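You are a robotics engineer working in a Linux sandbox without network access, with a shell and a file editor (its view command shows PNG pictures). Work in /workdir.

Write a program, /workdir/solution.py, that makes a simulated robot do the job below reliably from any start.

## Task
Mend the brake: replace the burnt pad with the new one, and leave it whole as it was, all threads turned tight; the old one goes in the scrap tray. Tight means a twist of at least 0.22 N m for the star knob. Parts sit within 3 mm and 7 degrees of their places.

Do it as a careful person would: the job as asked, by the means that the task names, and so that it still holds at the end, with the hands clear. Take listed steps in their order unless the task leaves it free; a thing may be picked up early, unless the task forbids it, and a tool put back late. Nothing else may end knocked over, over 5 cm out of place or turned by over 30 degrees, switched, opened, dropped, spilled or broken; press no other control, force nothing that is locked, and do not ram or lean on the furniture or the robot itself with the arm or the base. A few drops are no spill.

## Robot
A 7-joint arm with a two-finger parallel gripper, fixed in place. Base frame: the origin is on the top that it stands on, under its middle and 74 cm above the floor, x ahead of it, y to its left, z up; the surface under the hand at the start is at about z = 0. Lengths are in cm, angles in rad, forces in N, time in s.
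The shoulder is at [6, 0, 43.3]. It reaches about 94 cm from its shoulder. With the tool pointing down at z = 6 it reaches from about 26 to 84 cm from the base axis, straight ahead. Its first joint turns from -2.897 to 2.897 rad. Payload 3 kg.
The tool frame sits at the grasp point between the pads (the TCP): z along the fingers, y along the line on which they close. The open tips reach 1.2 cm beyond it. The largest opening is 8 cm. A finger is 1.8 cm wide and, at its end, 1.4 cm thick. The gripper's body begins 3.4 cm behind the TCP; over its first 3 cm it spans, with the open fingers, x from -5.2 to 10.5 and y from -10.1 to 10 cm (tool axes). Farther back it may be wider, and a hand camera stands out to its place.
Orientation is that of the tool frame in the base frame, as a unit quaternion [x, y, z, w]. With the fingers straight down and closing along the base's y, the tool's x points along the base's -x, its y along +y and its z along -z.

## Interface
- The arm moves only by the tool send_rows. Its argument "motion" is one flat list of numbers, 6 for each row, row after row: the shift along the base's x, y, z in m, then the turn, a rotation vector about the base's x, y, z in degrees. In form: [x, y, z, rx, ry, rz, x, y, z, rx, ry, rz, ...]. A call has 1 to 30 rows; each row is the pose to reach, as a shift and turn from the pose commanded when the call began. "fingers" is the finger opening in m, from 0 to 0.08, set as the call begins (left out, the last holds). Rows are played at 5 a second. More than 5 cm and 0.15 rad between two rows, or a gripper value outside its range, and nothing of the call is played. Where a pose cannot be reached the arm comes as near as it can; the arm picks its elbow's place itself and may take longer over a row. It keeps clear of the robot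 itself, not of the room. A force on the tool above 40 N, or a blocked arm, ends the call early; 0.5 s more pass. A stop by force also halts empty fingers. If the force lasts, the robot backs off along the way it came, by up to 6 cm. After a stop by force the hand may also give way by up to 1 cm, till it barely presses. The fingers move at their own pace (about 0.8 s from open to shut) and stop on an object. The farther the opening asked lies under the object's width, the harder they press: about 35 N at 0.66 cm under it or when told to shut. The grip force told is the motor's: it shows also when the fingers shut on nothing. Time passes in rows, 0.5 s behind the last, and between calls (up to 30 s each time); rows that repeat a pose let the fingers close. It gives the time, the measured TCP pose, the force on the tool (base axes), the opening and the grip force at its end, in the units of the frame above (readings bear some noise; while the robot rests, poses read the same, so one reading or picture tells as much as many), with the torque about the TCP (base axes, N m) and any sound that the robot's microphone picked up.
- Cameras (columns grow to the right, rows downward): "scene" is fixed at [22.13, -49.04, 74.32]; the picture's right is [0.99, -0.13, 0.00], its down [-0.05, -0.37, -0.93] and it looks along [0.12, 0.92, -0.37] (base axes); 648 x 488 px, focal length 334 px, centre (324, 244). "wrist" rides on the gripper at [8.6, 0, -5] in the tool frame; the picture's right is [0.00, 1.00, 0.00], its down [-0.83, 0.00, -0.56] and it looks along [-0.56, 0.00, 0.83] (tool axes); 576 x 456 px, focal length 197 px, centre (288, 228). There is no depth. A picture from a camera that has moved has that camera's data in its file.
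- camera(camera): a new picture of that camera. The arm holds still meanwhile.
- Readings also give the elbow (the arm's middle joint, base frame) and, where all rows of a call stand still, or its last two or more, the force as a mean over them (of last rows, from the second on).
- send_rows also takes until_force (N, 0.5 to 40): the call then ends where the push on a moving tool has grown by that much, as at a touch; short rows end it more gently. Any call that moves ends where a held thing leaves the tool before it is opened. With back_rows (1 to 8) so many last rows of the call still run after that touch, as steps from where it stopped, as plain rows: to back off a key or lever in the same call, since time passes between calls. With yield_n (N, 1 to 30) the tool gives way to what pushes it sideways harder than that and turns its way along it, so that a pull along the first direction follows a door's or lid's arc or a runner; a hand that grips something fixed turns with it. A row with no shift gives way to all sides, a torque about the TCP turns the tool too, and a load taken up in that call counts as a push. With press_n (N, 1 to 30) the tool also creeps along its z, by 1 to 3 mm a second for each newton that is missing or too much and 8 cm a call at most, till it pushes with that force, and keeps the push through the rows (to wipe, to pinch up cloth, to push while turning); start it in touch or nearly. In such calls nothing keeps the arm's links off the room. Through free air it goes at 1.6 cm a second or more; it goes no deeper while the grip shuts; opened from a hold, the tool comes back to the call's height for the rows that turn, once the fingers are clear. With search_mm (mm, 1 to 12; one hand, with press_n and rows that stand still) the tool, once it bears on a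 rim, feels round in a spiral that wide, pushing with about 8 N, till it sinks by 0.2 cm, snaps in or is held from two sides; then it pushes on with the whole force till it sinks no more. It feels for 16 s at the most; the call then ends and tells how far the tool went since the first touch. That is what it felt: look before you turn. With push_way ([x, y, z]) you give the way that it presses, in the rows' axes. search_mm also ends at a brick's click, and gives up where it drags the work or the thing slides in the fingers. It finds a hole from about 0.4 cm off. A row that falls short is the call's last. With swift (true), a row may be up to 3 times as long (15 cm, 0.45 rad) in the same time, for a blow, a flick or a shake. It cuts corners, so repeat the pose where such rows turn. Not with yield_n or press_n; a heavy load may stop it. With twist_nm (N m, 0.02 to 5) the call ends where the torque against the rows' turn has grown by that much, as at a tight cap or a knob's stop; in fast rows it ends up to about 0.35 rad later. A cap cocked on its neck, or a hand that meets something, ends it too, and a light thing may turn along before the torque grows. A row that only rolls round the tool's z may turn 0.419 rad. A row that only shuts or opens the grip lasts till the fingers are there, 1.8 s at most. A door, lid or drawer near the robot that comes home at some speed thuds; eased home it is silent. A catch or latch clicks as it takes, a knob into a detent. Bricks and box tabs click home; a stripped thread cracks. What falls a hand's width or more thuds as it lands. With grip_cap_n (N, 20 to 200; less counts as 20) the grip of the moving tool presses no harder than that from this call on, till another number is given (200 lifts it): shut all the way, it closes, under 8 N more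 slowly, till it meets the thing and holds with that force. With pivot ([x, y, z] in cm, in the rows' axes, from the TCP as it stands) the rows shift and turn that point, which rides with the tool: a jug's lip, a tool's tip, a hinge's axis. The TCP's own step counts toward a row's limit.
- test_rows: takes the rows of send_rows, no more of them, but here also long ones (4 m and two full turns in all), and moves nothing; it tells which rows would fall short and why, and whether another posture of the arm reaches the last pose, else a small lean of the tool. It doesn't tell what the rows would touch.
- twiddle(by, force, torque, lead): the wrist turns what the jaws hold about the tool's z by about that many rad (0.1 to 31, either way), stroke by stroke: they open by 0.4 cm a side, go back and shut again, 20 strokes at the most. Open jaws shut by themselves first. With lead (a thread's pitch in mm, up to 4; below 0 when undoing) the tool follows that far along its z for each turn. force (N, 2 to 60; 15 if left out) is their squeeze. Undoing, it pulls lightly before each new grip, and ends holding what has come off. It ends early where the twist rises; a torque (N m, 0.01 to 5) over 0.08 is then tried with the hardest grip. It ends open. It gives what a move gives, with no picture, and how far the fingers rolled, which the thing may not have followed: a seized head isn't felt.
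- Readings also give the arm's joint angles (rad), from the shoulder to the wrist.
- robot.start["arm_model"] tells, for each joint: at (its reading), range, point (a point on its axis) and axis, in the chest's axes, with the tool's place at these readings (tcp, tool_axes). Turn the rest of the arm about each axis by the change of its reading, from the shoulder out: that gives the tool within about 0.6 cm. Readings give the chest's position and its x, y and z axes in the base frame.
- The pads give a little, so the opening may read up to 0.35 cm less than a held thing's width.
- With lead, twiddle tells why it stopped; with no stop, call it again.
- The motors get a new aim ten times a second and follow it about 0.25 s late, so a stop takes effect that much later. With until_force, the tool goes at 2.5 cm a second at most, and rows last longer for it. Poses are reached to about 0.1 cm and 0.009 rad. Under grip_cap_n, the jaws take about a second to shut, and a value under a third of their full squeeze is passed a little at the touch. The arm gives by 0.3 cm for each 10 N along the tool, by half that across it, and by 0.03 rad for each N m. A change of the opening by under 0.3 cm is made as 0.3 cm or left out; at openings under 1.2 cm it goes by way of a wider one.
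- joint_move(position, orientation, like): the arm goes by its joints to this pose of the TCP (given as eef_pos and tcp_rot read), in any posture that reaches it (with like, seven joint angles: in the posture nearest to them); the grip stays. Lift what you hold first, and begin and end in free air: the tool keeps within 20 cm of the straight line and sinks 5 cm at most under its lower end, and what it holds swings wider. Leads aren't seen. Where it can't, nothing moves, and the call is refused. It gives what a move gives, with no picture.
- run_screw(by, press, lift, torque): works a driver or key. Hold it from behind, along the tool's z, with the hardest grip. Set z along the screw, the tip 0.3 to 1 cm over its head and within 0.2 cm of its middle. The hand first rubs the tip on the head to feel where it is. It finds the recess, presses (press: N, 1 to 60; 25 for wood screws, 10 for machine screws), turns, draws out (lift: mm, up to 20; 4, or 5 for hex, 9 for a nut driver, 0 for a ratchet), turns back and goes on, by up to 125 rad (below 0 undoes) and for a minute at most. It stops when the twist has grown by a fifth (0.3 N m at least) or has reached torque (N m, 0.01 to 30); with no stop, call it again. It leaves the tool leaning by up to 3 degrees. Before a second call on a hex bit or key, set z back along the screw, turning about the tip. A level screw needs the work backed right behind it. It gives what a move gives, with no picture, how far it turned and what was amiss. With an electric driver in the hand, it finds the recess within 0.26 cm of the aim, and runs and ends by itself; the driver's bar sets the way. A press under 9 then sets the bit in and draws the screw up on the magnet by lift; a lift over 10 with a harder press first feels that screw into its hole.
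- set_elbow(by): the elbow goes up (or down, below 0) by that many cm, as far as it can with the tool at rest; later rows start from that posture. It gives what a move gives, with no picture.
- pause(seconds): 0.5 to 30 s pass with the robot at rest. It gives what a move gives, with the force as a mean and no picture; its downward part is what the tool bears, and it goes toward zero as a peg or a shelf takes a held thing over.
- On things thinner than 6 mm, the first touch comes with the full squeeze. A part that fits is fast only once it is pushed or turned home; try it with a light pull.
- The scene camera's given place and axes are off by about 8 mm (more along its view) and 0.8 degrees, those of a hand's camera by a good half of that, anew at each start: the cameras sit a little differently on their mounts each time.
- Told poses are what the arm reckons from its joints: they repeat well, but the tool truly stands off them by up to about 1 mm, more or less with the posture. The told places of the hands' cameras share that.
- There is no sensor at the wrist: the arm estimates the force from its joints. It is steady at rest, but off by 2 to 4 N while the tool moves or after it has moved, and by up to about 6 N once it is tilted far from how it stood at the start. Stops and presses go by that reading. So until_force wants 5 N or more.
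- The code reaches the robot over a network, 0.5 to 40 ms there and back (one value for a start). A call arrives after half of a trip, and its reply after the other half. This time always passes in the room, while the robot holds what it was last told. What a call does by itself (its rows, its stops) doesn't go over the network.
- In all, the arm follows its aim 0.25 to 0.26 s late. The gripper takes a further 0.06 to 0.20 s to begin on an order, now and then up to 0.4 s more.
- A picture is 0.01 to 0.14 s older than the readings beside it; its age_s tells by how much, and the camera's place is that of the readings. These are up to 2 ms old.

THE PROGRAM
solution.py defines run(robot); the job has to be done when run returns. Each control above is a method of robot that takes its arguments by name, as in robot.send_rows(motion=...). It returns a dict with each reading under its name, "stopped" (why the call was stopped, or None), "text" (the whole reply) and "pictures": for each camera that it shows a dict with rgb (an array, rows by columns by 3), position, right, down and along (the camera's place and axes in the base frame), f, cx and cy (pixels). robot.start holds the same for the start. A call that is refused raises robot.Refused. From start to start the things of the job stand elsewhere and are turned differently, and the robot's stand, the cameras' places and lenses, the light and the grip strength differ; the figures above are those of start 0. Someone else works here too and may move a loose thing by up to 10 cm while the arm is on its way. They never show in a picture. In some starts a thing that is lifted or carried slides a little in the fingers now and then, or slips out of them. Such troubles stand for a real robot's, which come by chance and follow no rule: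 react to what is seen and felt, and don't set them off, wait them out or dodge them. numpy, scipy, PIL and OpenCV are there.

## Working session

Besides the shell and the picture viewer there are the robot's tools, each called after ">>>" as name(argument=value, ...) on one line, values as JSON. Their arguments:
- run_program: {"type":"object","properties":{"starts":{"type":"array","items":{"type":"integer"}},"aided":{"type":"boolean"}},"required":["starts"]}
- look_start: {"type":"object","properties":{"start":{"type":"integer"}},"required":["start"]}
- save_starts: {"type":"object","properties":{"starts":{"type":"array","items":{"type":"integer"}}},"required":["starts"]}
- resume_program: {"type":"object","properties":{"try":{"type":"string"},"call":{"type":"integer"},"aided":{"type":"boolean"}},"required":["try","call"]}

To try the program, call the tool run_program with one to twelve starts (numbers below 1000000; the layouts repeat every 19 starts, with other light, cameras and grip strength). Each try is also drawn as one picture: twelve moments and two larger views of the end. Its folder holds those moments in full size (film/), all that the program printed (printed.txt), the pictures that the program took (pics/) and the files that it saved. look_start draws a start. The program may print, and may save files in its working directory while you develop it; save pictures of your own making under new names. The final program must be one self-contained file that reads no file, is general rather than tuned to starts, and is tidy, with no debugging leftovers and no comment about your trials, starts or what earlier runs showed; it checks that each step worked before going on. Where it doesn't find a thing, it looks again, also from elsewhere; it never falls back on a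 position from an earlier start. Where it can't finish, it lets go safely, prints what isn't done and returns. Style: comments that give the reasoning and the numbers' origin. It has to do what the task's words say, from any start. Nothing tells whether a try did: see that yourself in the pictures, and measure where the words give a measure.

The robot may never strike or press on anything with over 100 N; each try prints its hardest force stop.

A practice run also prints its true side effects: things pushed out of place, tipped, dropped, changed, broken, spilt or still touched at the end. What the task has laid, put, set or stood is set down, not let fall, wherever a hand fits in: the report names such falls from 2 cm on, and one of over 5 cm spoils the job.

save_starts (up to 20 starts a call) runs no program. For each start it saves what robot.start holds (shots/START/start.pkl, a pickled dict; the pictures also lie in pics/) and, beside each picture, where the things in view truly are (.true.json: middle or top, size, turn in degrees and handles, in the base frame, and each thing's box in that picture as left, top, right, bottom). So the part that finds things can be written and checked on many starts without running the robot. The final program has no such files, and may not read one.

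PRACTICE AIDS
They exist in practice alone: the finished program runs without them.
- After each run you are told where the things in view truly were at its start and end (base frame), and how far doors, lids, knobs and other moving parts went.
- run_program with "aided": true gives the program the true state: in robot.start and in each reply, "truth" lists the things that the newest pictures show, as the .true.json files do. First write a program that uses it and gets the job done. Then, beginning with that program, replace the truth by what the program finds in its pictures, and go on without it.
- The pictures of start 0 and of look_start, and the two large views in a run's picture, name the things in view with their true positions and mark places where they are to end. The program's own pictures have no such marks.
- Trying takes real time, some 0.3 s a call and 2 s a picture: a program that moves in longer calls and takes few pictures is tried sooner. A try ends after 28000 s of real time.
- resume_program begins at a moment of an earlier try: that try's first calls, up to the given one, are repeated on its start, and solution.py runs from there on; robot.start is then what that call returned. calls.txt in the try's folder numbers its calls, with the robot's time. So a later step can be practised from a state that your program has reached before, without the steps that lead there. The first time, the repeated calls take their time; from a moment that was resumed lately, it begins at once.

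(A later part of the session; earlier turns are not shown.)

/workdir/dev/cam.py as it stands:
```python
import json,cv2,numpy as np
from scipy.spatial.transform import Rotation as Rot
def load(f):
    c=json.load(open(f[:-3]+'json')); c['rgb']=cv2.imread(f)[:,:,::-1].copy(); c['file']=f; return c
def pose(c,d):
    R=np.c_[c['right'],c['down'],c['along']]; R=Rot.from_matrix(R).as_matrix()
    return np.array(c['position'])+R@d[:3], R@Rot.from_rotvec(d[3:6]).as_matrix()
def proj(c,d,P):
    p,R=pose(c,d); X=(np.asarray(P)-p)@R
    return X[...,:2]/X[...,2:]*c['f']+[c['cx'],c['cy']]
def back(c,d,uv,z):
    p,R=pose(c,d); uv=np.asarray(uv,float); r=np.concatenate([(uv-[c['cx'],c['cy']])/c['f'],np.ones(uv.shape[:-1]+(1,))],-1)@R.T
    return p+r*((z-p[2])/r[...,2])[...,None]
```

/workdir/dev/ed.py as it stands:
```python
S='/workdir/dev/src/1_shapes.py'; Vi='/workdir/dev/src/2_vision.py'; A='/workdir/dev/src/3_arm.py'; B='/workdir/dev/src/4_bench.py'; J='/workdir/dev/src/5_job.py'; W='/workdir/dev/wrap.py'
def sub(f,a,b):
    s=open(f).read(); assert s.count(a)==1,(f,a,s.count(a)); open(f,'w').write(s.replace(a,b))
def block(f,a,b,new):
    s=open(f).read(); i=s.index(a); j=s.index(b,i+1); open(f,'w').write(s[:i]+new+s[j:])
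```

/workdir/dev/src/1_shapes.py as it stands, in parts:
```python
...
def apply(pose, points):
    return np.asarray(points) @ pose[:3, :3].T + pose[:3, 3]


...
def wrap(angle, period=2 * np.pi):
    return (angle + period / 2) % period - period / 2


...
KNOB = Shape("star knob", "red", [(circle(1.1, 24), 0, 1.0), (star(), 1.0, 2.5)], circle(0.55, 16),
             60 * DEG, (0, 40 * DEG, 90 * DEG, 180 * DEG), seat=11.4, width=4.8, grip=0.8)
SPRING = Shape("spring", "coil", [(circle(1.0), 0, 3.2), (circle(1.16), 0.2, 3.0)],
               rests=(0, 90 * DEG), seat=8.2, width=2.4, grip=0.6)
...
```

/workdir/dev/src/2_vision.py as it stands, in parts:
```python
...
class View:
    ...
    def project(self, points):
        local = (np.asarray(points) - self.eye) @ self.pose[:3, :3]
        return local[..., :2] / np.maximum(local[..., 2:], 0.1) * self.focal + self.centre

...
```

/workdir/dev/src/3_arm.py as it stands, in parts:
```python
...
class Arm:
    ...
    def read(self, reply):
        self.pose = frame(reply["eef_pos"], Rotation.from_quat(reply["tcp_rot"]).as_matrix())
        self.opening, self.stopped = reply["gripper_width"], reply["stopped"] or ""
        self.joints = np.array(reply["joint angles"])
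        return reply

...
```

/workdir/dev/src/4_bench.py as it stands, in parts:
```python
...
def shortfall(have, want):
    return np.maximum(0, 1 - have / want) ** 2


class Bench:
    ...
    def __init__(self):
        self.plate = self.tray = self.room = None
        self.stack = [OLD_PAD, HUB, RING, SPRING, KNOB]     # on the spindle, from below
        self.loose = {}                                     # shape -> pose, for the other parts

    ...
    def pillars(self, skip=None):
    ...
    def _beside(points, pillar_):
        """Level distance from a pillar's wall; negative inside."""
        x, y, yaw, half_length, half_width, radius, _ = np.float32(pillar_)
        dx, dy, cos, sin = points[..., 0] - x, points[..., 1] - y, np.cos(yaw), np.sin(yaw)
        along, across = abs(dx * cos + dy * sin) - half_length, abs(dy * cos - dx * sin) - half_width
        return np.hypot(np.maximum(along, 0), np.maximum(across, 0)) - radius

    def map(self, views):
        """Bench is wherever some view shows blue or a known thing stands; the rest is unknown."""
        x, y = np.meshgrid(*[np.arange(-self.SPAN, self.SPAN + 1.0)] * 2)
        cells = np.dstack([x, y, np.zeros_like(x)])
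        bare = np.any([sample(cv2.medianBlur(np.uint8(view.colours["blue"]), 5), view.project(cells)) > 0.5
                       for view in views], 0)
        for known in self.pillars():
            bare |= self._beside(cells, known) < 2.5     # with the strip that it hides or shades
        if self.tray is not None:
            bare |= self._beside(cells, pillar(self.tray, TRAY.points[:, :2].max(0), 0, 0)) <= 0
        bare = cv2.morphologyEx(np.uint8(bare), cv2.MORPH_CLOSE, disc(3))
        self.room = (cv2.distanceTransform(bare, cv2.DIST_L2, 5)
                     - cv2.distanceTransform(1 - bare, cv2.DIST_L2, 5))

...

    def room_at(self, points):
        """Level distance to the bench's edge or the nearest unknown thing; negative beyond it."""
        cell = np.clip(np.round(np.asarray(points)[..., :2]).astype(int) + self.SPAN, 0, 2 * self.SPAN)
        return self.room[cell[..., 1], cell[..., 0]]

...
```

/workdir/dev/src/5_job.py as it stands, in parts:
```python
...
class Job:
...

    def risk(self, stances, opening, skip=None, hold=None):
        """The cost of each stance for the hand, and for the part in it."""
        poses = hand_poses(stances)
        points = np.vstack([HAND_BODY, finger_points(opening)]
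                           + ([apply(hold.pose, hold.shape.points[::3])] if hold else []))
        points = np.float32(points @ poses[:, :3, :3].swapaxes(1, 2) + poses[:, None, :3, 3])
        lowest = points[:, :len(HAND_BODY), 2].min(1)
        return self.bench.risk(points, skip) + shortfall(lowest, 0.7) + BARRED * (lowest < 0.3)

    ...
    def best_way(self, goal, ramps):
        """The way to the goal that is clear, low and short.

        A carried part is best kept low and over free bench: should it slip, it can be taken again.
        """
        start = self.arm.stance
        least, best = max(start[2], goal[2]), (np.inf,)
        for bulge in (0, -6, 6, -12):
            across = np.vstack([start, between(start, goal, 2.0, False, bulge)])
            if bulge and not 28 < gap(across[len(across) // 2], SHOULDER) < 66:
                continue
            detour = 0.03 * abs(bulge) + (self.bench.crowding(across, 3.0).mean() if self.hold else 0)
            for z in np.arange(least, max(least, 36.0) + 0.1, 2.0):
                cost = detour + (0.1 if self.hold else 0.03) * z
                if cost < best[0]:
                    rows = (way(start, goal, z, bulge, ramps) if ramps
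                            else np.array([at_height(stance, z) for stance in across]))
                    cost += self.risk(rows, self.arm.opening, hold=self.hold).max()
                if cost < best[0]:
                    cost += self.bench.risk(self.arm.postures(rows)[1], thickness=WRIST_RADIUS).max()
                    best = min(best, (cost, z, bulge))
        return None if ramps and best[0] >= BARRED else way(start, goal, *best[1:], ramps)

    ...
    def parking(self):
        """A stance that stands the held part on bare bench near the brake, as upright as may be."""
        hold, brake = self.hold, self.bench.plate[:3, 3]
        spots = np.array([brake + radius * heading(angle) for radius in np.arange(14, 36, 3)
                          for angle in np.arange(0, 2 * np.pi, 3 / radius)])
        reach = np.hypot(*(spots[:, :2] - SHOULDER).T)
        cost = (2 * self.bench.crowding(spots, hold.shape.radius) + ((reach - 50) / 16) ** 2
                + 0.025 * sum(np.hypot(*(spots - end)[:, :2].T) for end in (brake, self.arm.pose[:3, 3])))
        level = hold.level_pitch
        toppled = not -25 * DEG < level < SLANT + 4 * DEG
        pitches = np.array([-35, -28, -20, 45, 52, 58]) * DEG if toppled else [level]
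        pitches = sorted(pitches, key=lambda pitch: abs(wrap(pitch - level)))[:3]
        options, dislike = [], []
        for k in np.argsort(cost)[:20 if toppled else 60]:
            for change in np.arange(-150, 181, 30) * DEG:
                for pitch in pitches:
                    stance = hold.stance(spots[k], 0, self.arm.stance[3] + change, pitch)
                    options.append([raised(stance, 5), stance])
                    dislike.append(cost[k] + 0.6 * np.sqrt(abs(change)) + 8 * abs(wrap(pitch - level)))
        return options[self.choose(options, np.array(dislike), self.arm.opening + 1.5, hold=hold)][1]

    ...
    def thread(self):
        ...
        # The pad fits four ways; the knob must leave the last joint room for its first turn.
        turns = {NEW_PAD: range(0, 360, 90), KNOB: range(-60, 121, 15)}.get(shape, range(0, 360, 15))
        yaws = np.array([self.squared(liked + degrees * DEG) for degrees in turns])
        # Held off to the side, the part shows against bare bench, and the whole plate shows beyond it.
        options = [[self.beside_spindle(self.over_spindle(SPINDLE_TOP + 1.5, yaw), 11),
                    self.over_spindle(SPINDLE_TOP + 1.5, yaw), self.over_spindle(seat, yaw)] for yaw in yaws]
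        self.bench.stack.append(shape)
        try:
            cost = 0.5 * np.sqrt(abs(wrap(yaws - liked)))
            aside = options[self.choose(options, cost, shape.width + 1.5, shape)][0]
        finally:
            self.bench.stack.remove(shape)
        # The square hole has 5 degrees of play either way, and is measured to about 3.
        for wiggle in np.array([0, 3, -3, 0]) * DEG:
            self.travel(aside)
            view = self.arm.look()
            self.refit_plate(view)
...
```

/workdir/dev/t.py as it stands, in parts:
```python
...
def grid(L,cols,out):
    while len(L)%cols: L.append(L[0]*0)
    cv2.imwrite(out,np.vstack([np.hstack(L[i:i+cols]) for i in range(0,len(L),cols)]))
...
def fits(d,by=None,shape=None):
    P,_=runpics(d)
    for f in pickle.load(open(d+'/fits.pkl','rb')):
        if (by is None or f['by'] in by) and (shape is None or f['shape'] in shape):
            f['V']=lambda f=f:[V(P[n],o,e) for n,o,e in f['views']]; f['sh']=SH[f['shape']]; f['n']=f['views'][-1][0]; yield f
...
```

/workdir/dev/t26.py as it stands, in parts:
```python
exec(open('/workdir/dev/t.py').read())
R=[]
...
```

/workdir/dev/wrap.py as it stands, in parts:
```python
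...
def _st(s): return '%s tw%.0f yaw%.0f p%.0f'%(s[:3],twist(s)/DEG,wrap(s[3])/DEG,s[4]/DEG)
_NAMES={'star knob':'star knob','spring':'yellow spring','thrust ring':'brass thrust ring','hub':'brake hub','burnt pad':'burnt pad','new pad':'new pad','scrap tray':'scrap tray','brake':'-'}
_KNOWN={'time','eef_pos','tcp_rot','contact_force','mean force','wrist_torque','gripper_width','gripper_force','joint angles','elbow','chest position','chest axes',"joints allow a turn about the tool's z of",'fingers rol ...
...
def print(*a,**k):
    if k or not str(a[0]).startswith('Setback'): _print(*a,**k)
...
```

View /tmp/m.png

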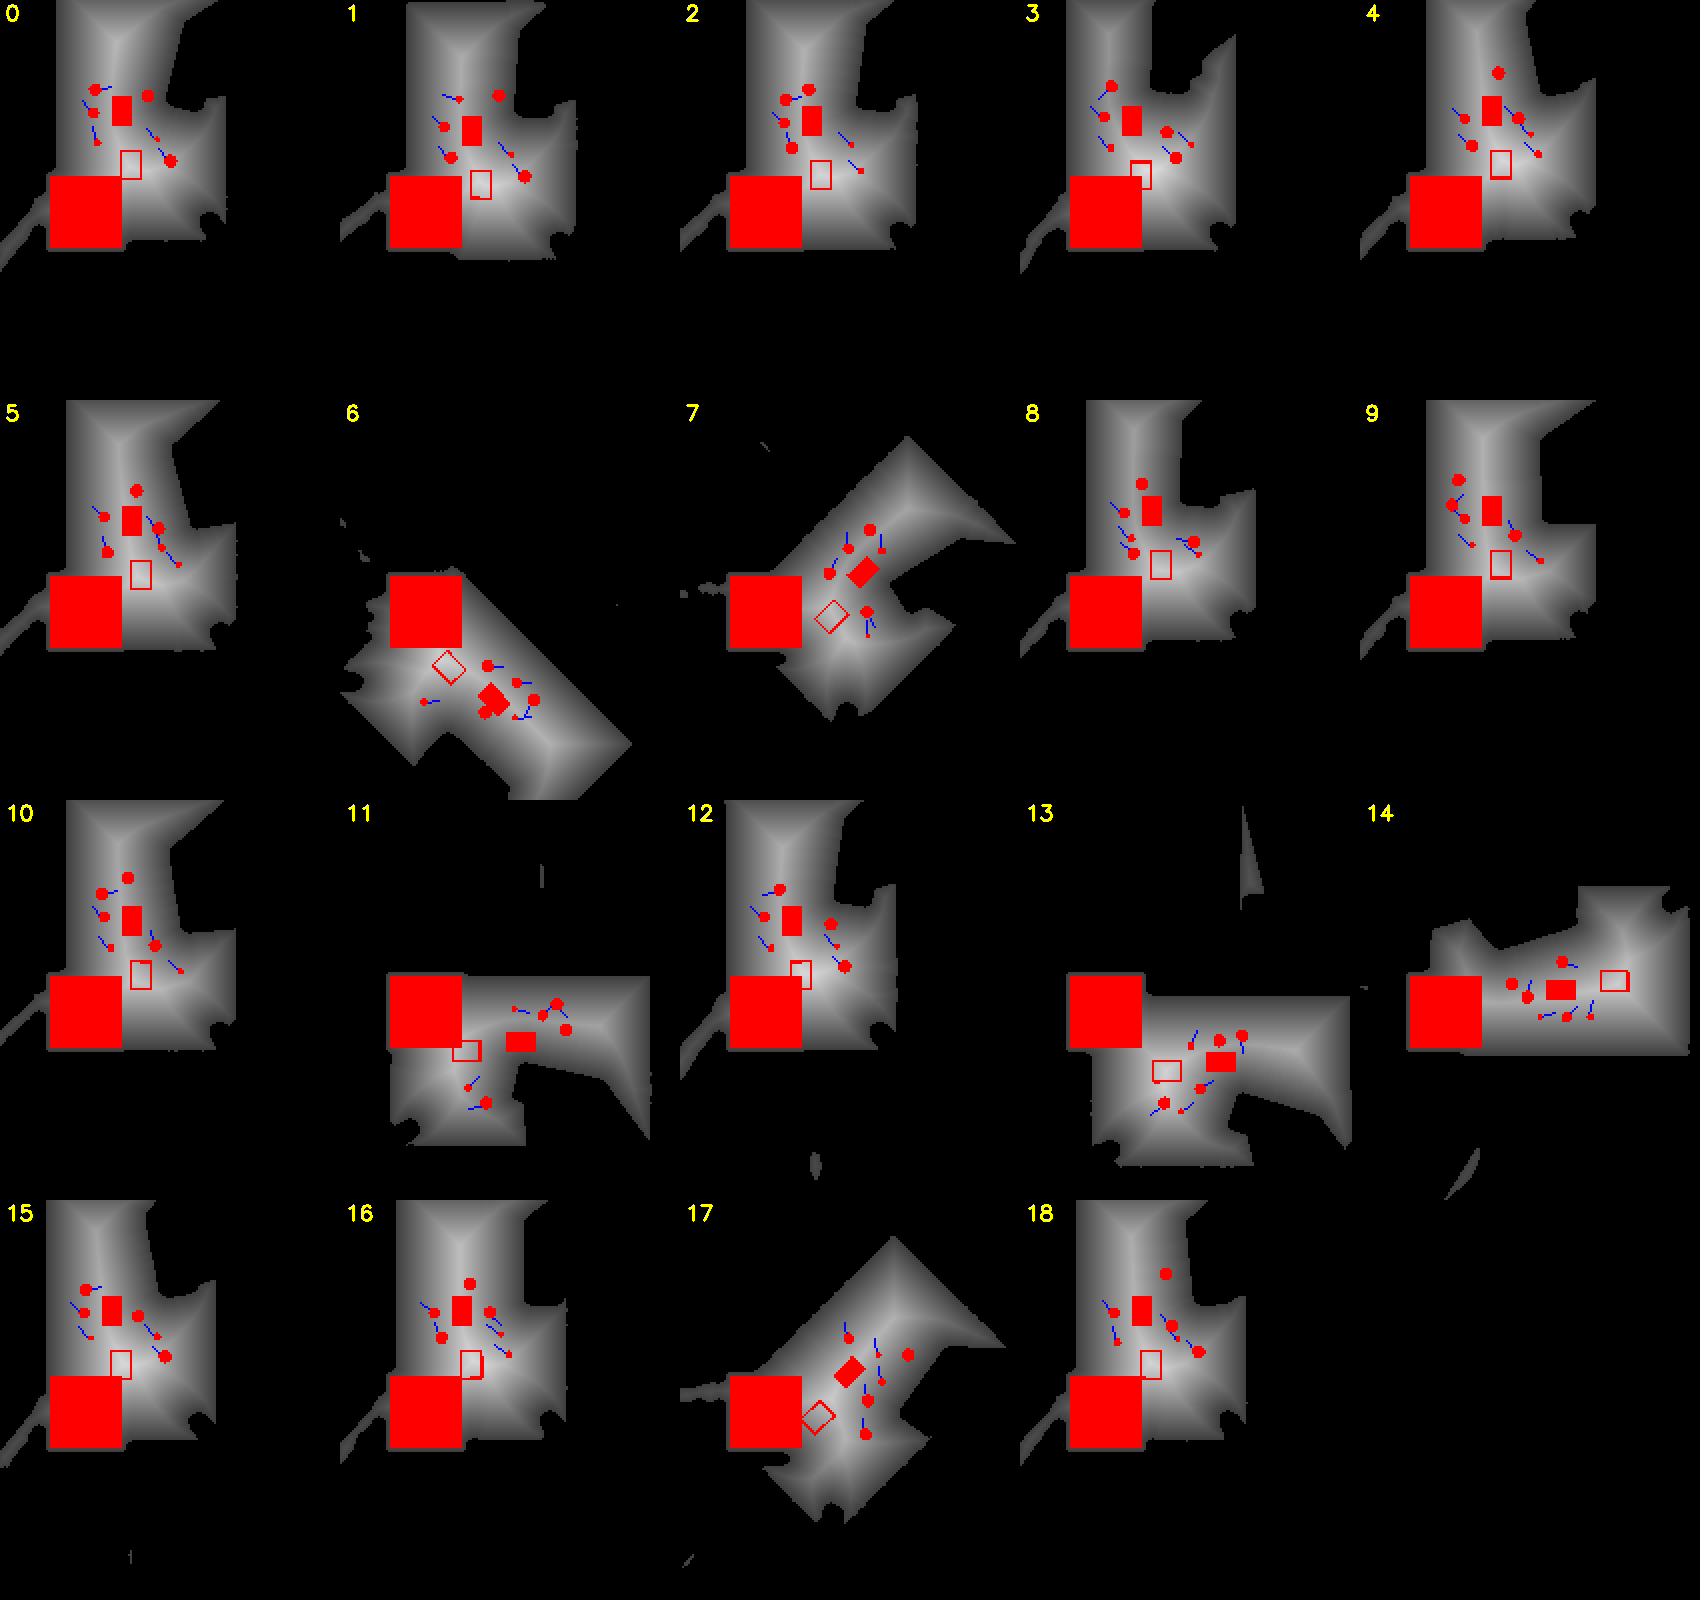

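```bash
cd /workdir; cp -r dev/src /tmp/src_046; cat > /tmp/e.py <<'E'
exec(open('/workdir/dev/ed.py').read())
sub(B,"self.plate = self.tray = self.room = None","self.plate = self.tray = self.room = self.inland = None")
sub(B,"""                       for view in views], 0)
""","""                       for view in views], 0)
        # The top is convex: the hull of its blue leaves out only what lies beyond its edge.
        top = max(cv2.findContours(np.uint8(bare), cv2.RETR_EXTERNAL, cv2.CHAIN_APPROX_SIMPLE)[0],
                  key=cv2.contourArea)
        top = cv2.fillConvexPoly(np.zeros(bare.shape, np.uint8), cv2.convexHull(top), 1)
        self.inland = cv2.distanceTransform(top, cv2.DIST_L2, 5)
""")
block(B,"    def room_at(self, points):","    def risk(self",'''    def _read(self, chart, points):
        cell = np.clip(np.round(np.asarray(points)[..., :2]).astype(int) + self.SPAN, 0, 2 * self.SPAN)
        return chart[cell[..., 1], cell[..., 0]]

    def room_at(self, points):
        """Level distance to the bench's edge or the nearest unknown thing; negative beyond it."""
        return self._read(self.room, points)

    def brink(self, shape, spots):
        """The cost of having a part over these spots: one that can roll should stay far from the edge."""
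        return 3 * shortfall(self._read(self.inland, spots), 40.0) * (len(shape.rests) > 1)

    def crowding(self, shape, spots):
        """The cost of a part coming to lie at these spots: it wants room for the hand all round."""
        return (sum(shortfall(self._beside(spots, p) - shape.radius, 9.0) for p in self.pillars())
                + 4 * shortfall(self.room_at(spots), 22.0) + self.brink(shape, spots))

''')
sub(J,"self.bench.crowding(across, 3.0).mean()","self.bench.crowding(self.hold.shape, across).mean()")
sub(J,"self.bench.crowding(spots, hold.shape.radius)","self.bench.crowding(hold.shape, spots)")
sub(J,"cost = 0.5 * np.sqrt(abs(wrap(yaws - liked)))","cost = 0.5 * np.sqrt(abs(wrap(yaws - liked))) + self.bench.brink(shape, np.array(options)[:, 0])")
E
python3 /tmp/e.py;  time OMP_NUM_THREADS=1 OPENBLAS_NUM_THREADS=1 python3 dev/t30.py
```

```text
0 (29,45) r50 tw67 p0 c1.4 | (39,33) r47 tw85 p48 c2.0 | (1,46) r46 tw4 p48 c1.8 | (6,34) r34 tw40 p48 c3.8 | (-1,58) r58 tw-57 p48 c2.3
1 (34,35) r45 tw81 p0 c1.1 | (21,59) r61 tw57 p48 c1.9 | (7,50) r50 tw14 p48 c1.5 | (44,23) r44 tw100 p48 c2.1 | (8,61) r61 tw-76 p48 c2.5
2 (34,40) r49 tw79 p0 c1.1 | (44,28) r47 tw97 p48 c2.0 | (4,50) r50 tw-19 p48 c1.9 | (47,39) r57 tw120 p48 c3.2 | (8,35) r35 tw17 p48 c2.4
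3 (-3,52) r53 tw35 p0 c1.0 | (-0,37) r37 tw35 p48 c1.7 | (40,38) r51 tw86 p48 c1.6 | (32,32) r41 tw85 p48 c2.5 | (0,67) r67 tw130 p48 c3.0
4 (34,45) r53 tw77 p0 c1.0 | (44,34) r50 tw94 p48 c2.1 | (10,38) r38 tw52 p48 c1.8 | (46,42) r58 tw89 p48 c2.9 | (4,52) r52 tw-17 p48 c1.9
5 (34,40) r49 tw79 p0 c1.3 | (44,28) r47 tw97 p48 c2.1 | (7,52) r52 tw14 p48 c1.9 | (34,53) r60 tw102 p48 c3.2 | (8,35) r35 tw17 p48 c2.4
6 (43,-52) r64 tw57 p0 c1.7 | (15,-40) r41 tw51 p48 c2.4 | (48,-34) r53 tw-18 p48 c1.8 | (-3,-37) r38 tw107 p48 c2.7 | (40,-25) r42 tw-21 p48 c2.3
7 (50,-1) r44 tw93 p0 c2.0 | (55,35) r61 tw56 p48 c2.6 | (35,37) r47 tw-21 p48 c2.0 | (43,-10) r39 tw107 p48 c2.9 | (30,21) r32 tw49 p48 c3.0
8 (40,37) r50 tw87 p0 c1.7 | (12,40) r41 tw54 p48 c2.4 | (4,52) r52 tw-17 p48 c1.9 | (41,26) r43 tw-52 p48 c3.5 | (52,40) r60 tw124 p48 c3.2
9 (42,31) r47 tw94 p0 c2.0 | (12,40) r41 tw54 p48 c2.3 | (4,52) r52 tw-17 p48 c1.9 | (32,43) r50 tw46 p48 c3.0 | (2,37) r37 tw-51 p48 c3.6
10 (42,26) r44 tw98 p0 c2.2 | (32,38) r46 tw48 p48 c2.7 | (7,52) r52 tw14 p48 c1.9 | (12,35) r36 tw54 p48 c3.3 | (6,64) r64 tw-76 p48 c2.9
11 (56,3) r50 tw42 p0 c2.5 | (19,-33) r36 tw114 p48 c3.1 | (42,6) r37 tw-25 p48 c2.6 | (62,-10) r57 tw115 p48 c4.2 | (32,0) r26 tw44 p48 c3.9
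12 (-3,52) r53 tw35 p0 c0.9 | (30,38) r45 tw77 p48 c1.6 | (42,35) r50 tw91 p48 c1.8 | (-2,39) r40 tw3 p48 c2.0 | (35,25) r38 tw94 p48 c2.4
13 (45,-34) r51 tw79 p0 c1.2 | (33,-43) r51 tw95 p48 c2.0 | (40,-12) r36 tw87 p48 c2.3 | (72,-17) r68 tw112 p48 c3.3 | (64,-6) r58 tw-47 p48 c2.9
14 (59,29) r60 tw19 p0 c2.1 | (38,12) r35 tw57 p48 c2.9 | (62,0) r56 tw48 p48 c1.3 | (52,2) r46 tw45 p48 c3.0 | (70,2) r64 tw75 p48 c3.0
15 (-3,54) r55 tw35 p0 c1.0 | (-0,42) r42 tw37 p48 c1.3 | (33,42) r50 tw78 p48 c1.3 | (35,30) r42 tw89 p48 c2.6 | (44,45) r59 tw115 p48 c3.2
16 (29,45) r51 tw77 p0 c1.0 | (39,33) r47 tw95 p48 c2.0 | (6,38) r38 tw49 p48 c1.8 | (41,42) r54 tw90 p48 c2.8 | (-1,52) r52 tw-18 p48 c1.9
17 (51,18) r49 tw75 p0 c1.2 | (55,30) r58 tw64 p48 c1.1 | (47,39) r57 tw53 p48 c1.1 | (45,2) r39 tw93 p48 c1.9 | (36,41) r51 tw-18 p48 c1.8
18 (29,45) r51 tw67 p0 c1.1 | (39,33) r47 tw85 p48 c2.1 | (1,46) r47 tw4 p48 c1.8 | (41,42) r54 tw110 p48 c3.7 | (-1,58) r58 tw-57 p48 c2.4
real	1m6.286s
user	2m3.603s
sys	0m0.864s
```

View /tmp/m.png

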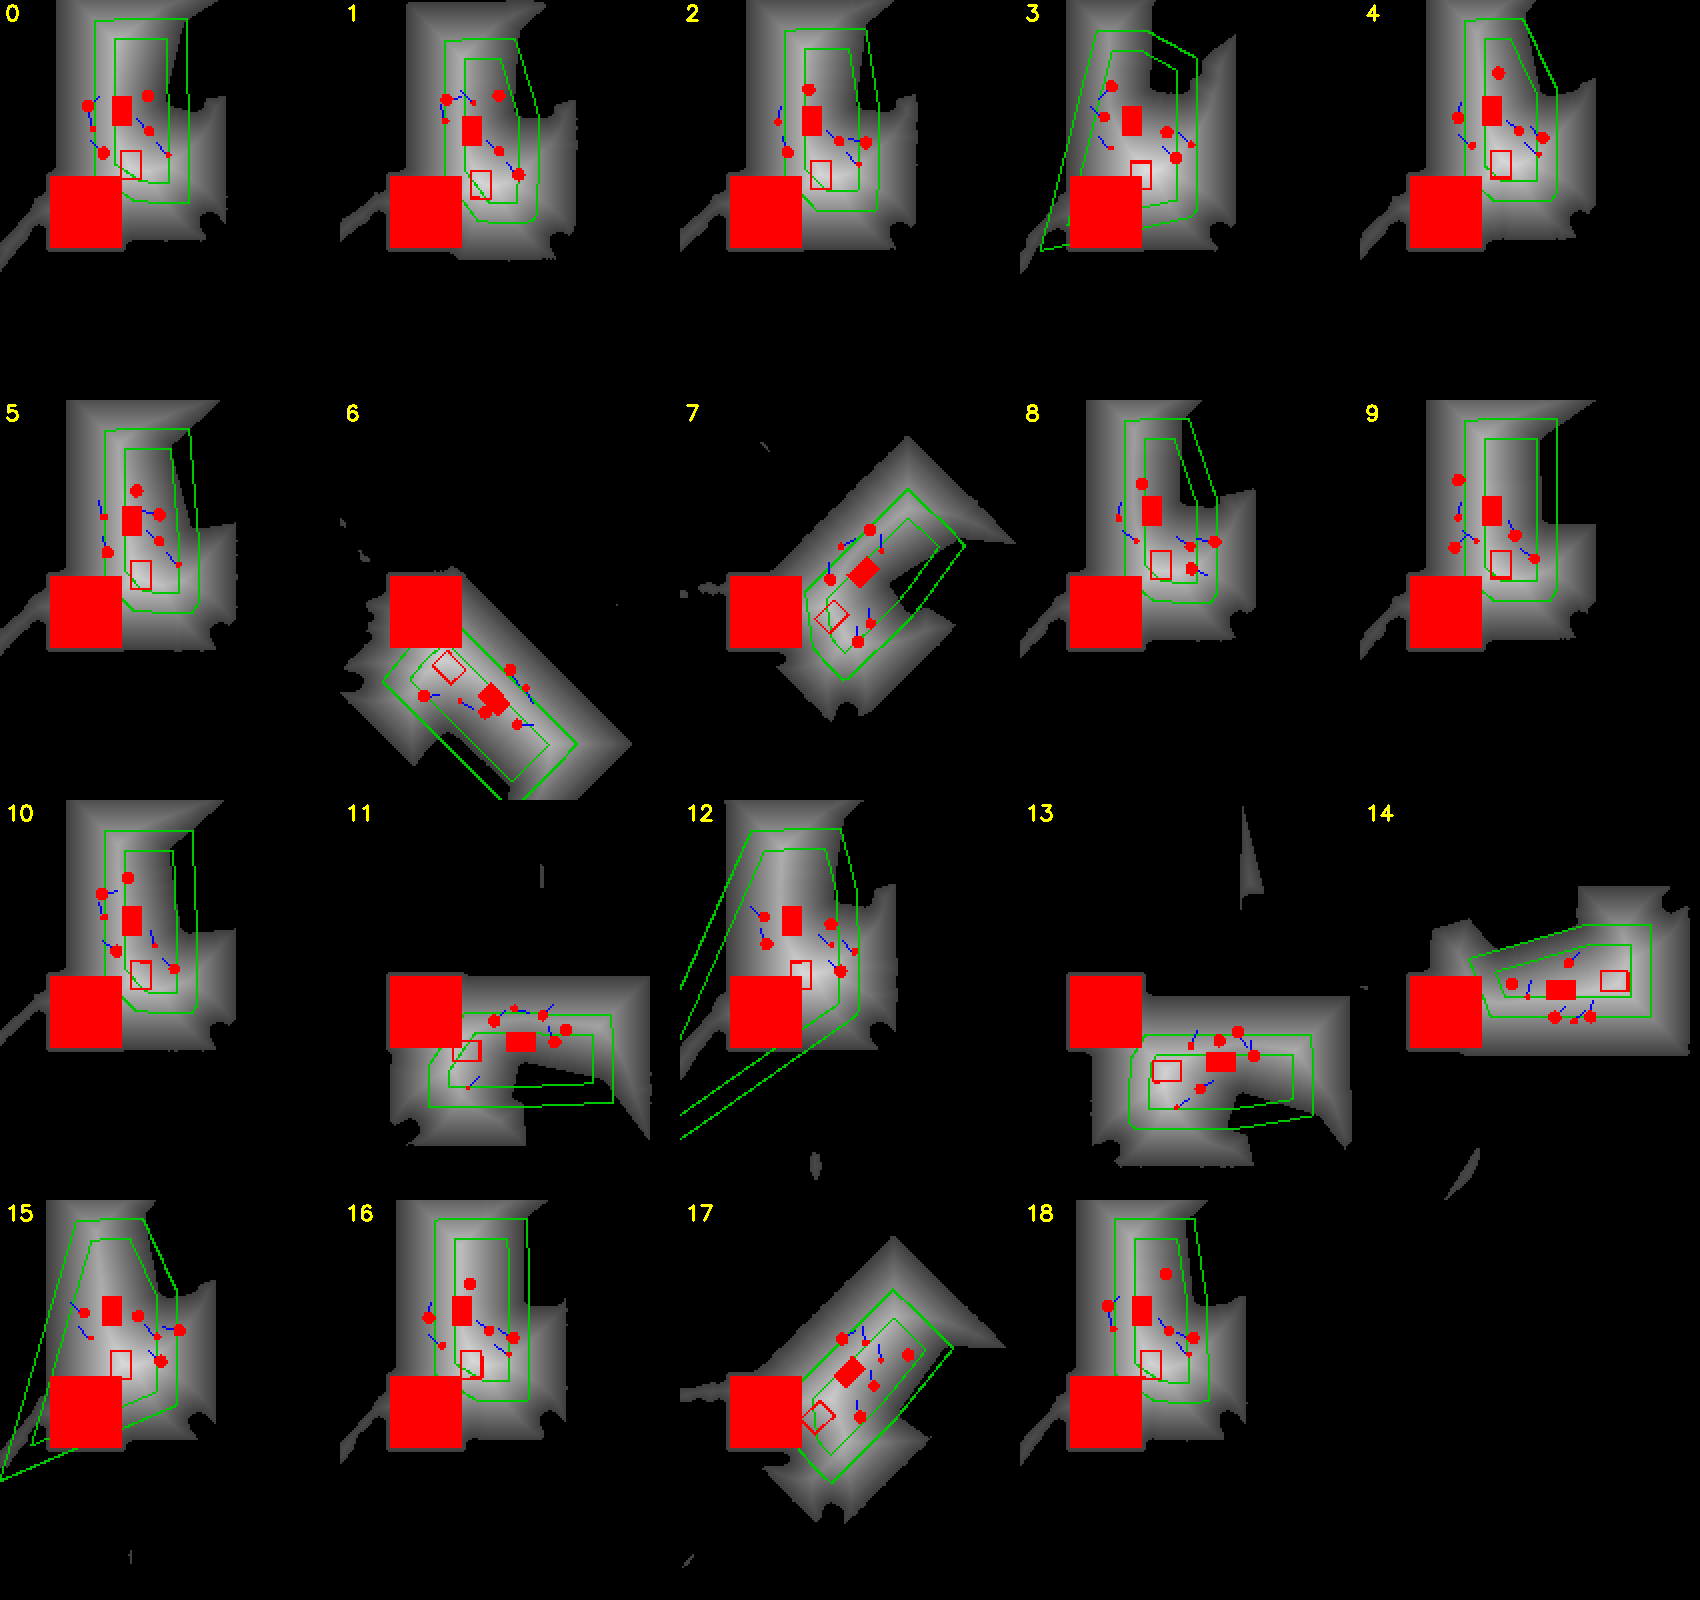

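```bash
cd /workdir; cat > /tmp/e.py <<'E'
exec(open('/workdir/dev/ed.py').read())
block(B,"        # The top is convex","        for known in self.pillars():",'''        # The top is convex, so the hull of its blue ends at its edge. Round the stand, blue may be the mast.
        patches, _ = cv2.findContours(np.uint8(bare & (self._beside(cells, self.STAND) > 6)),
                                      cv2.RETR_EXTERNAL, cv2.CHAIN_APPROX_SIMPLE)
        top = cv2.fillConvexPoly(np.zeros(bare.shape, np.uint8),
                                 cv2.convexHull(max(patches, key=cv2.contourArea)), 1)
        self.inland = cv2.distanceTransform(top, cv2.DIST_L2, 5)
''')
sub(B,'''one that can roll should stay far from the edge."""
        return 3 * shortfall(self._read(self.inland, spots), 40.0) * (len(shape.rests) > 1)''','''one that can roll should stay far from the edge."""
        return 3 * shortfall(self._read(self.inland, spots), 40.0) * (shape in (KNOB, SPRING))''')
E
python3 /tmp/e.py;  time OMP_NUM_THREADS=1 OPENBLAS_NUM_THREADS=1 python3 dev/t30.py
```

```text
0 (29,45) r50 tw67 p0 c1.4 | (39,33) r47 tw85 p48 c2.0 | (1,46) r46 tw4 p48 c1.8 | (-1,58) r58 tw-57 p48 c2.3 | (4,36) r36 tw6 p48 c2.8
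1 (34,35) r45 tw81 p0 c1.1 | (21,59) r61 tw57 p48 c1.9 | (7,50) r50 tw14 p48 c1.5 | (47,28) r50 tw98 p48 c1.6 | (8,61) r61 tw-76 p48 c2.5
2 (34,40) r49 tw79 p0 c1.1 | (44,28) r47 tw97 p48 c2.0 | (4,50) r50 tw-19 p48 c1.9 | (8,39) r39 tw17 p48 c2.1 | (8,61) r61 tw-75 p48 c2.6
3 (34,34) r44 tw85 p0 c2.1 | (22,38) r41 tw38 p48 c2.6 | (-4,49) r50 tw4 p48 c1.7 | (-0,37) r37 tw35 p48 c2.0 | (41,41) r54 tw85 p48 c2.2
4 (34,45) r53 tw77 p0 c1.0 | (44,34) r50 tw94 p48 c2.1 | (10,38) r38 tw52 p48 c1.8 | (5,49) r49 tw-16 p48 c1.8 | (46,42) r58 tw89 p48 c2.3
5 (34,40) r49 tw79 p0 c1.3 | (44,28) r47 tw97 p48 c2.1 | (7,52) r52 tw14 p48 c1.9 | (8,39) r39 tw17 p48 c2.2 | (6,64) r64 tw-76 p48 c2.9
6 (43,-52) r64 tw57 p0 c1.7 | (15,-40) r41 tw51 p48 c2.4 | (48,-34) r53 tw-18 p48 c1.8 | (-3,-40) r41 tw106 p48 c2.2 | (40,-25) r42 tw-21 p48 c2.3
7 (50,-1) r44 tw93 p0 c2.0 | (55,35) r61 tw56 p48 c2.6 | (35,37) r47 tw-21 p48 c2.0 | (43,-10) r39 tw107 p48 c2.5 | (30,21) r32 tw49 p48 c3.0
8 (40,37) r50 tw87 p0 c1.7 | (12,40) r41 tw54 p48 c2.4 | (4,52) r52 tw-17 p48 c1.9 | (52,40) r60 tw124 p48 c3.1 | (43,28) r46 tw-22 p48 c3.2
9 (42,31) r47 tw94 p0 c2.0 | (12,40) r41 tw54 p48 c2.3 | (4,52) r52 tw-17 p48 c1.9 | (32,43) r50 tw46 p48 c3.0 | (2,37) r37 tw-51 p48 c3.6
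10 (42,26) r44 tw98 p0 c2.2 | (32,38) r46 tw48 p48 c2.7 | (7,52) r52 tw14 p48 c1.9 | (8,39) r39 tw17 p48 c2.2 | (6,64) r64 tw-76 p48 c2.9
11 (56,3) r50 tw42 p0 c2.5 | (19,-33) r36 tw114 p48 c3.1 | (42,6) r37 tw-25 p48 c2.6 | (63,8) r58 tw-53 p48 c3.8 | (32,0) r26 tw44 p48 c3.9
12 (24,40) r44 tw69 p0 c1.5 | (36,37) r47 tw84 p48 c2.0 | (-4,49) r50 tw4 p48 c1.8 | (-0,37) r37 tw35 p48 c2.0 | (-3,61) r61 tw-83 p48 c2.5
13 (45,-34) r51 tw79 p0 c1.2 | (33,-43) r51 tw95 p48 c2.0 | (40,-12) r36 tw87 p48 c2.3 | (66,-8) r60 tw-75 p48 c2.6 | (75,-17) r71 tw111 p48 c3.5
14 (59,29) r60 tw19 p0 c2.1 | (38,12) r35 tw57 p48 c2.9 | (62,0) r56 tw48 p48 c1.3 | (52,2) r46 tw45 p48 c1.5 | (70,2) r64 tw75 p48 c3.0
15 (29,41) r46 tw74 p0 c1.5 | (-0,42) r42 tw37 p48 c2.4 | (40,37) r51 tw88 p48 c1.8 | (-6,52) r53 tw-28 p48 c1.9 | (33,28) r39 tw89 p48 c2.6
16 (29,45) r51 tw77 p0 c1.0 | (39,33) r47 tw95 p48 c2.0 | (6,38) r38 tw49 p48 c1.8 | (-0,49) r49 tw-17 p48 c1.8 | (44,41) r56 tw93 p48 c2.4
17 (51,18) r49 tw75 p0 c1.2 | (55,30) r58 tw64 p48 c1.1 | (47,39) r57 tw53 p48 c1.1 | (45,2) r39 tw93 p48 c1.7 | (36,41) r51 tw-18 p48 c1.8
18 (29,45) r51 tw67 p0 c1.1 | (39,33) r47 tw85 p48 c2.1 | (1,46) r47 tw4 p48 c1.8 | (-1,58) r58 tw-57 p48 c2.3 | (6,34) r34 tw41 p48 c2.8
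real	1m10.598s
user	2m11.123s
sys	0m0.919s
```

View /tmp/m.png

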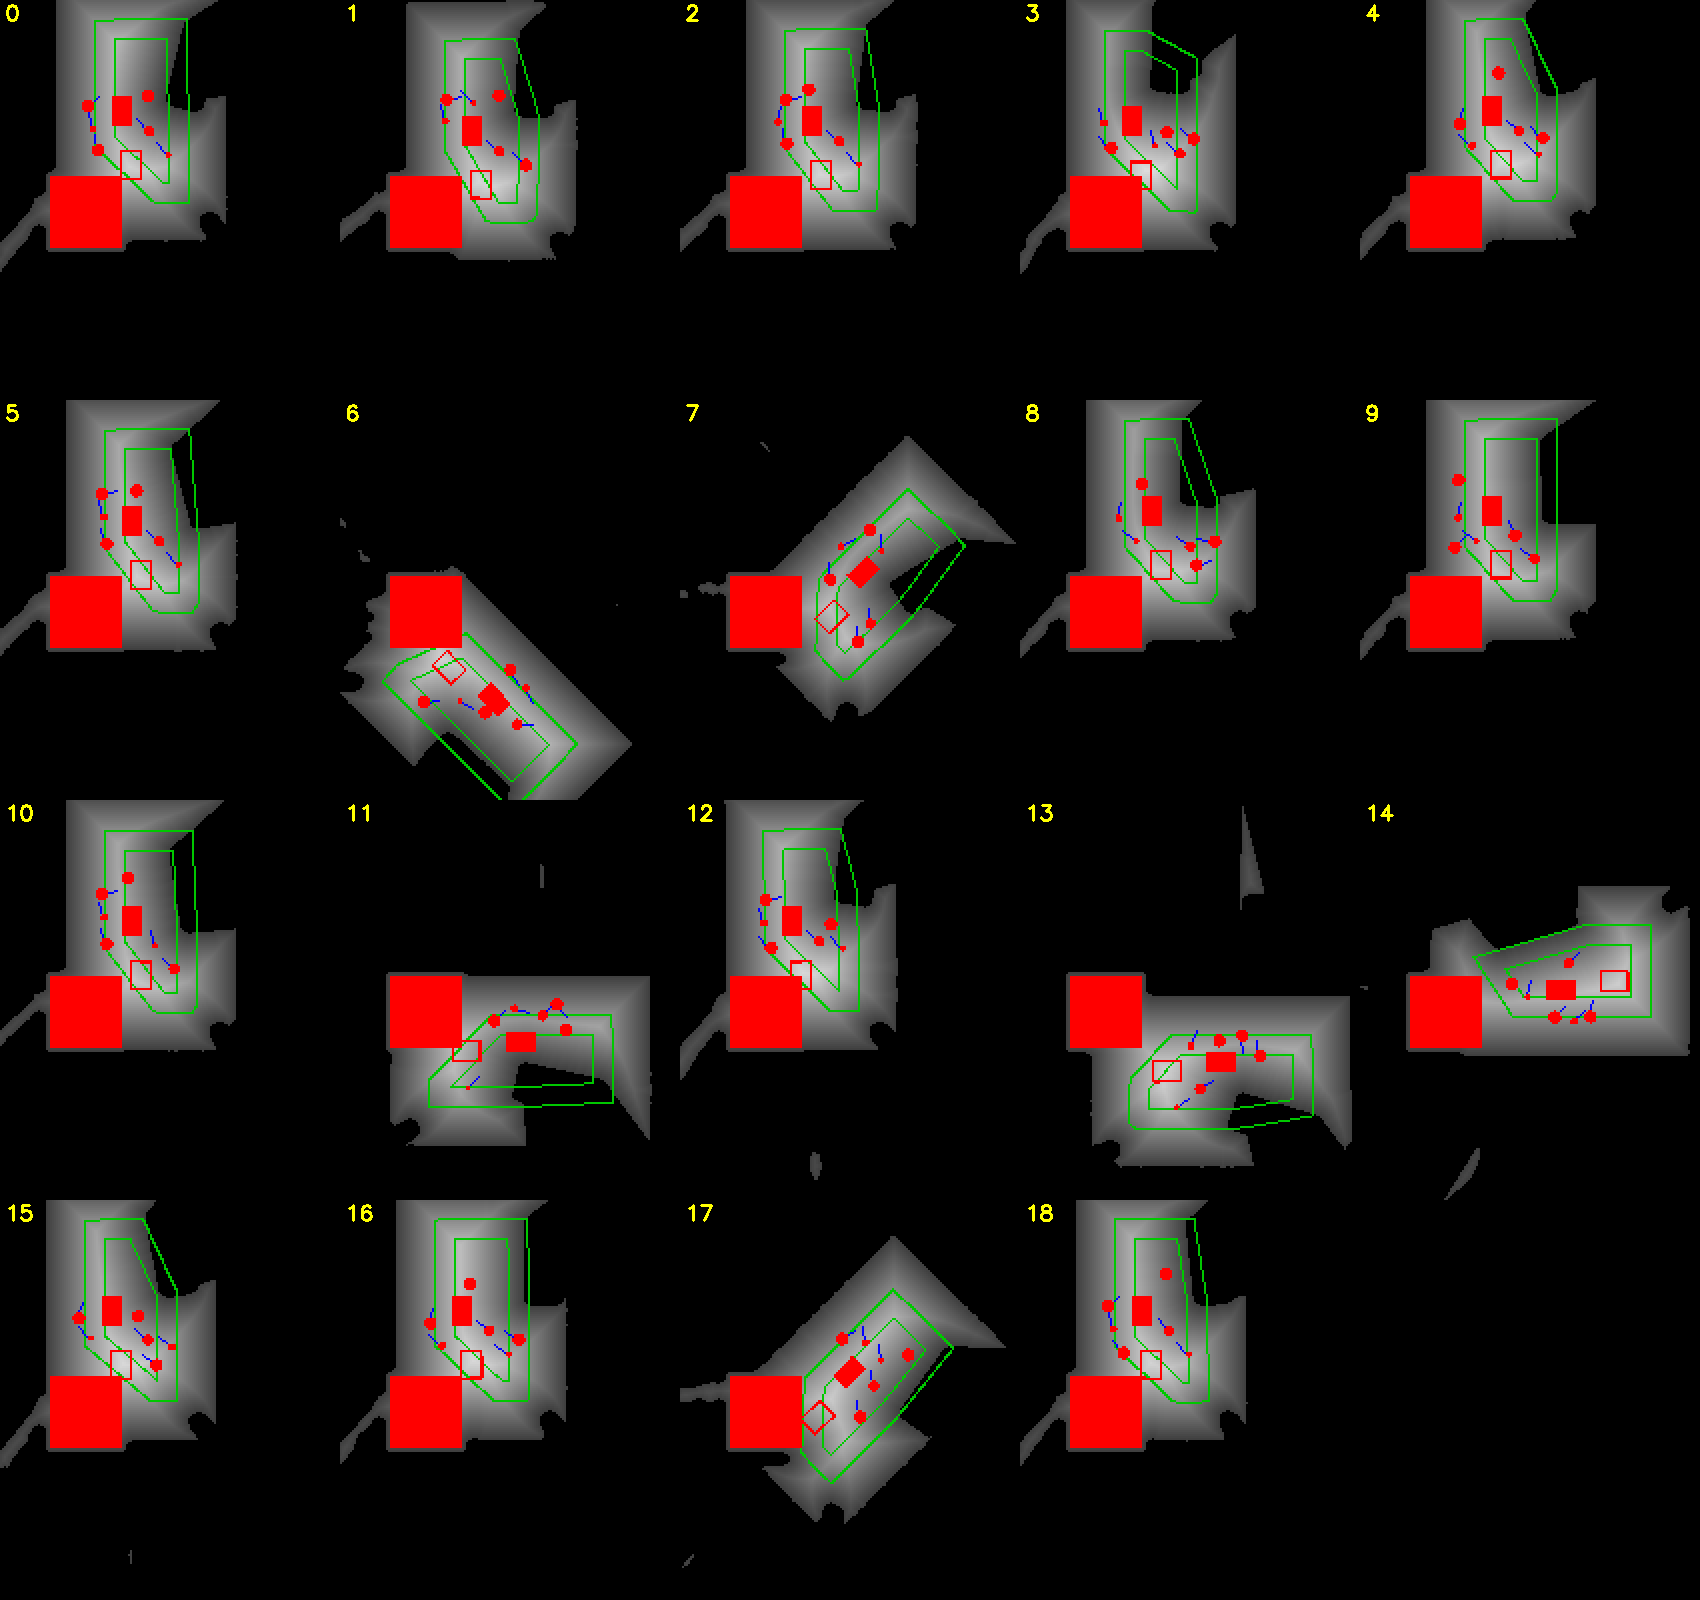

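```bash
cd /workdir; grep -v -e 'NOTE stops so far' runs/046_start54/log.txt | grep -B22 -A8 'TROUBLE.*blocked' | cut -c1-200; echo; grep -h set_elbow runs/04*/log.txt runs/03[78]*/log.txt | sed 's/.*\[\([^]]*\)\]$/\1/' | awk '{a=$3<0?-$3:$3; b=int(a*5)/5; h[b]++} END{for(k in h)print k,h[k]}' | sort -n
```

```text
   #489 set_elbow t938 [8.89, 35.53, 11.07] F [2.0, 2.4, 2.0] w 8.0 0.1   [ 1.23  0.48  0.28  2.4  -0.36  0.89  0.03]
   choose [11.6  62.49 31.08] tw101 yaw-174 p34 cost 0.52 (best 0.52) via z31
   #494 pic
   #495 set_elbow t946 [11.62, 62.42, 31.14] F [0.4, -1.1, 3.1] w 8.0 0.1   [ 1.26  0.41  0.39  1.9  -0.9   1.04 -1.08]
   choose [-7.19 35.45 31.08] tw27 yaw137 p34 cost 0.79 (best 0.79) via z31
   #499 pic
   #500 set_elbow t952 [-7.21, 35.46, 31.05] F [2.2, 2.2, 1.4] w 8.0 0.1   [ 1.42  0.01  0.61  2.37 -0.22  1.33 -0.25]
   choose [-9.65 58.21 31.08] tw212 yaw-43 p34 cost 2.40 (best 2.40) via z33
   #505 pic
TROUBLE the star knob was not found (last support 0.31)
recover
   #506 pause t966 [-9.66, 58.15, 31.06] F [-0.3, 1.0, 0.3] w 8.0 0.1   
   #507 send_rows t967 [-9.66, 58.15, 31.06] F [-0.2, 0.9, 0.4] w 8.0 0.1   
retrieve star knob
search star knob
   #509 send_rows t969 [-9.66, 58.15, 31.06] F [-0.2, 1.0, 0.2] w 8.0 0.1   
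   #510 set_elbow t971 [-9.65, 58.17, 31.04] F [1.7, 0.8, -0.2] w 8.0 0.1   [ 0.64  0.53  1.11  2.33 -0.41  0.12 -3.56]
   choose [-15.19  54.55  31.08] tw71 yaw-178 p34 cost 1.94 (best 1.94) via z35
   #515 pic
   #516 set_elbow t980 [-15.23, 54.53, 31.07] F [0.7, 1.3, 4.4] w 8.0 0.1   [ 1.7   0.45  0.45  1.82 -0.72  1.35 -0.72]
   choose [-28.44  51.65  31.08] tw42 yaw166 p34 cost 2.40 (best 2.40) via z35
   #519 send_rows t983 [-26.04, 52.4, 35.1] F [-0.3, 0.9, 2.7] w 8.0 0.0  stopped in row 10: the arm was blocked (arm near the robot's body); th 
TROUBLE stopped in row 10: the arm was blocked (arm near the robot's body); the commanded pose is now the measured one (last support 0.31)
   #520 set_elbow t984 [-25.94, 52.45, 35.13] F [0.3, 1.4, 2.6] w 8.0 0.0   [ 1.84  0.62  0.54  1.45 -0.62  1.68 -0.47]
   choose [-0.71 61.71 31.08] tw42 yaw138 p34 cost 0.52 (best 0.52) via z35
   #524 pic
   #525 set_elbow t990 [-0.71, 61.65, 31.08] F [2.1, 1.9, 2.7] w 8.0 0.1   [ 1.75  0.65  0.05  1.42 -0.36  1.58 -0.53]
   choose [-11.07  41.17  31.08] tw70 yaw-178 p34 cost 0.89 (best 0.89) via z33
   #529 pic
   #530 set_elbow t996 [-11.04, 41.19, 31.02] F [1.0, -0.1, 2.1] w 8.0 0.0   [ 0.97  0.14  1.19  2.33 -0.67  1.21 -0.61]
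   choose [-16.51  58.86  31.08] tw101 yaw-148 p34 cost 2.40 (best 2.40) via z35

0 120
0.2 330
0.4 152
0.6 35
0.8 2
1 5
1.2 2
1.6 1
1.8 2
```

```bash
cd /workdir; cat > /tmp/e.py <<'E'
exec(open('/workdir/dev/t.py').read())
L=[]
for d in ('runs/046_start1049',):
    for f in fits(d,['confirm'],['thrust ring']):
        v=f['V']()[0]; c=np.int32(v.project(apply(f['pose'],f['sh'].middle))); 
        c=np.clip(c,45,[576-45,456-45])
        im=v.rgb[c[1]-45:c[1]+45,c[0]-45:c[0]+45,::-1].astype('u1'); im=cv2.resize((255*(im/255.)**.7).astype('u1'),None,fx=4,fy=4,interpolation=cv2.INTER_CUBIC)
        cv2.putText(im,'%d t%s'%(f['n'],f['truth']['tilt'] if f['truth'] else '?'),(5,20),0,.7,(0,255,255),2); L.append(im)
grid(L,5,'/tmp/m.png')
E
python3 /tmp/e.py
```

```text
(no output)
```

View /tmp/m.png

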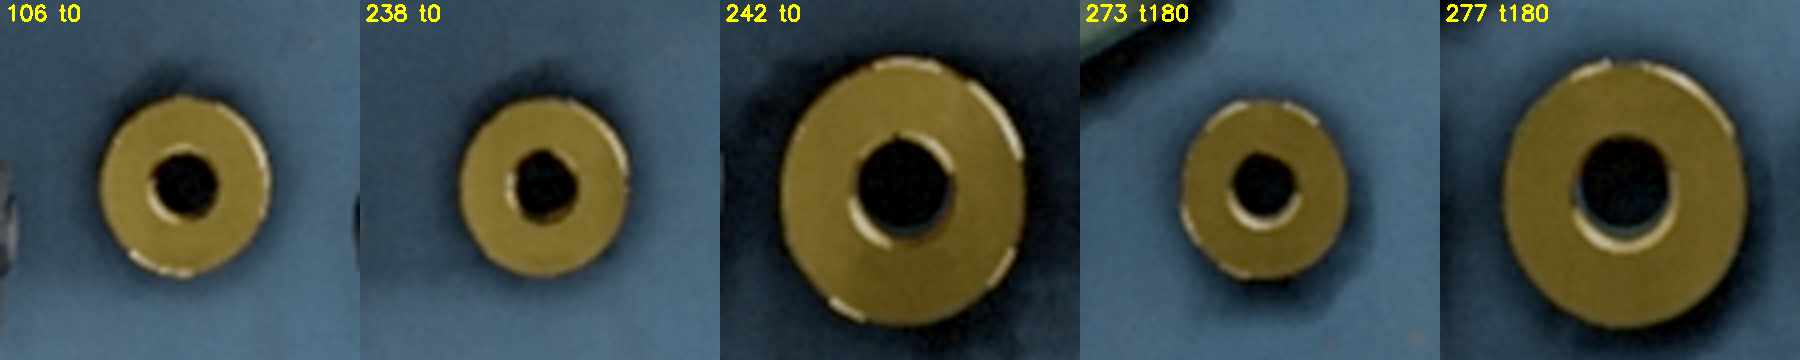

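```bash
cd /workdir; cat > solution.py <<'E'
import numpy as np
def run(robot):
    def show(t,r): print(t,r['time'],r['eef_pos'],r['contact_force'],r['gripper_width'],r['stopped'],np.round(r['joint angles'],2))
    print(robot.start['text'])
    show('open',robot.send_rows(motion=[0.]*18,fingers=0.0526))
    show('pause',robot.pause(seconds=1))
    for k in range(3):
        show('up',robot.send_rows(motion=[0,0,.005,0,0,0, 0,0,.01,0,0,0, 0,0,.015,0,0,0, 0,0,.015,0,0,0]))
E
```

```text
(no output)
```

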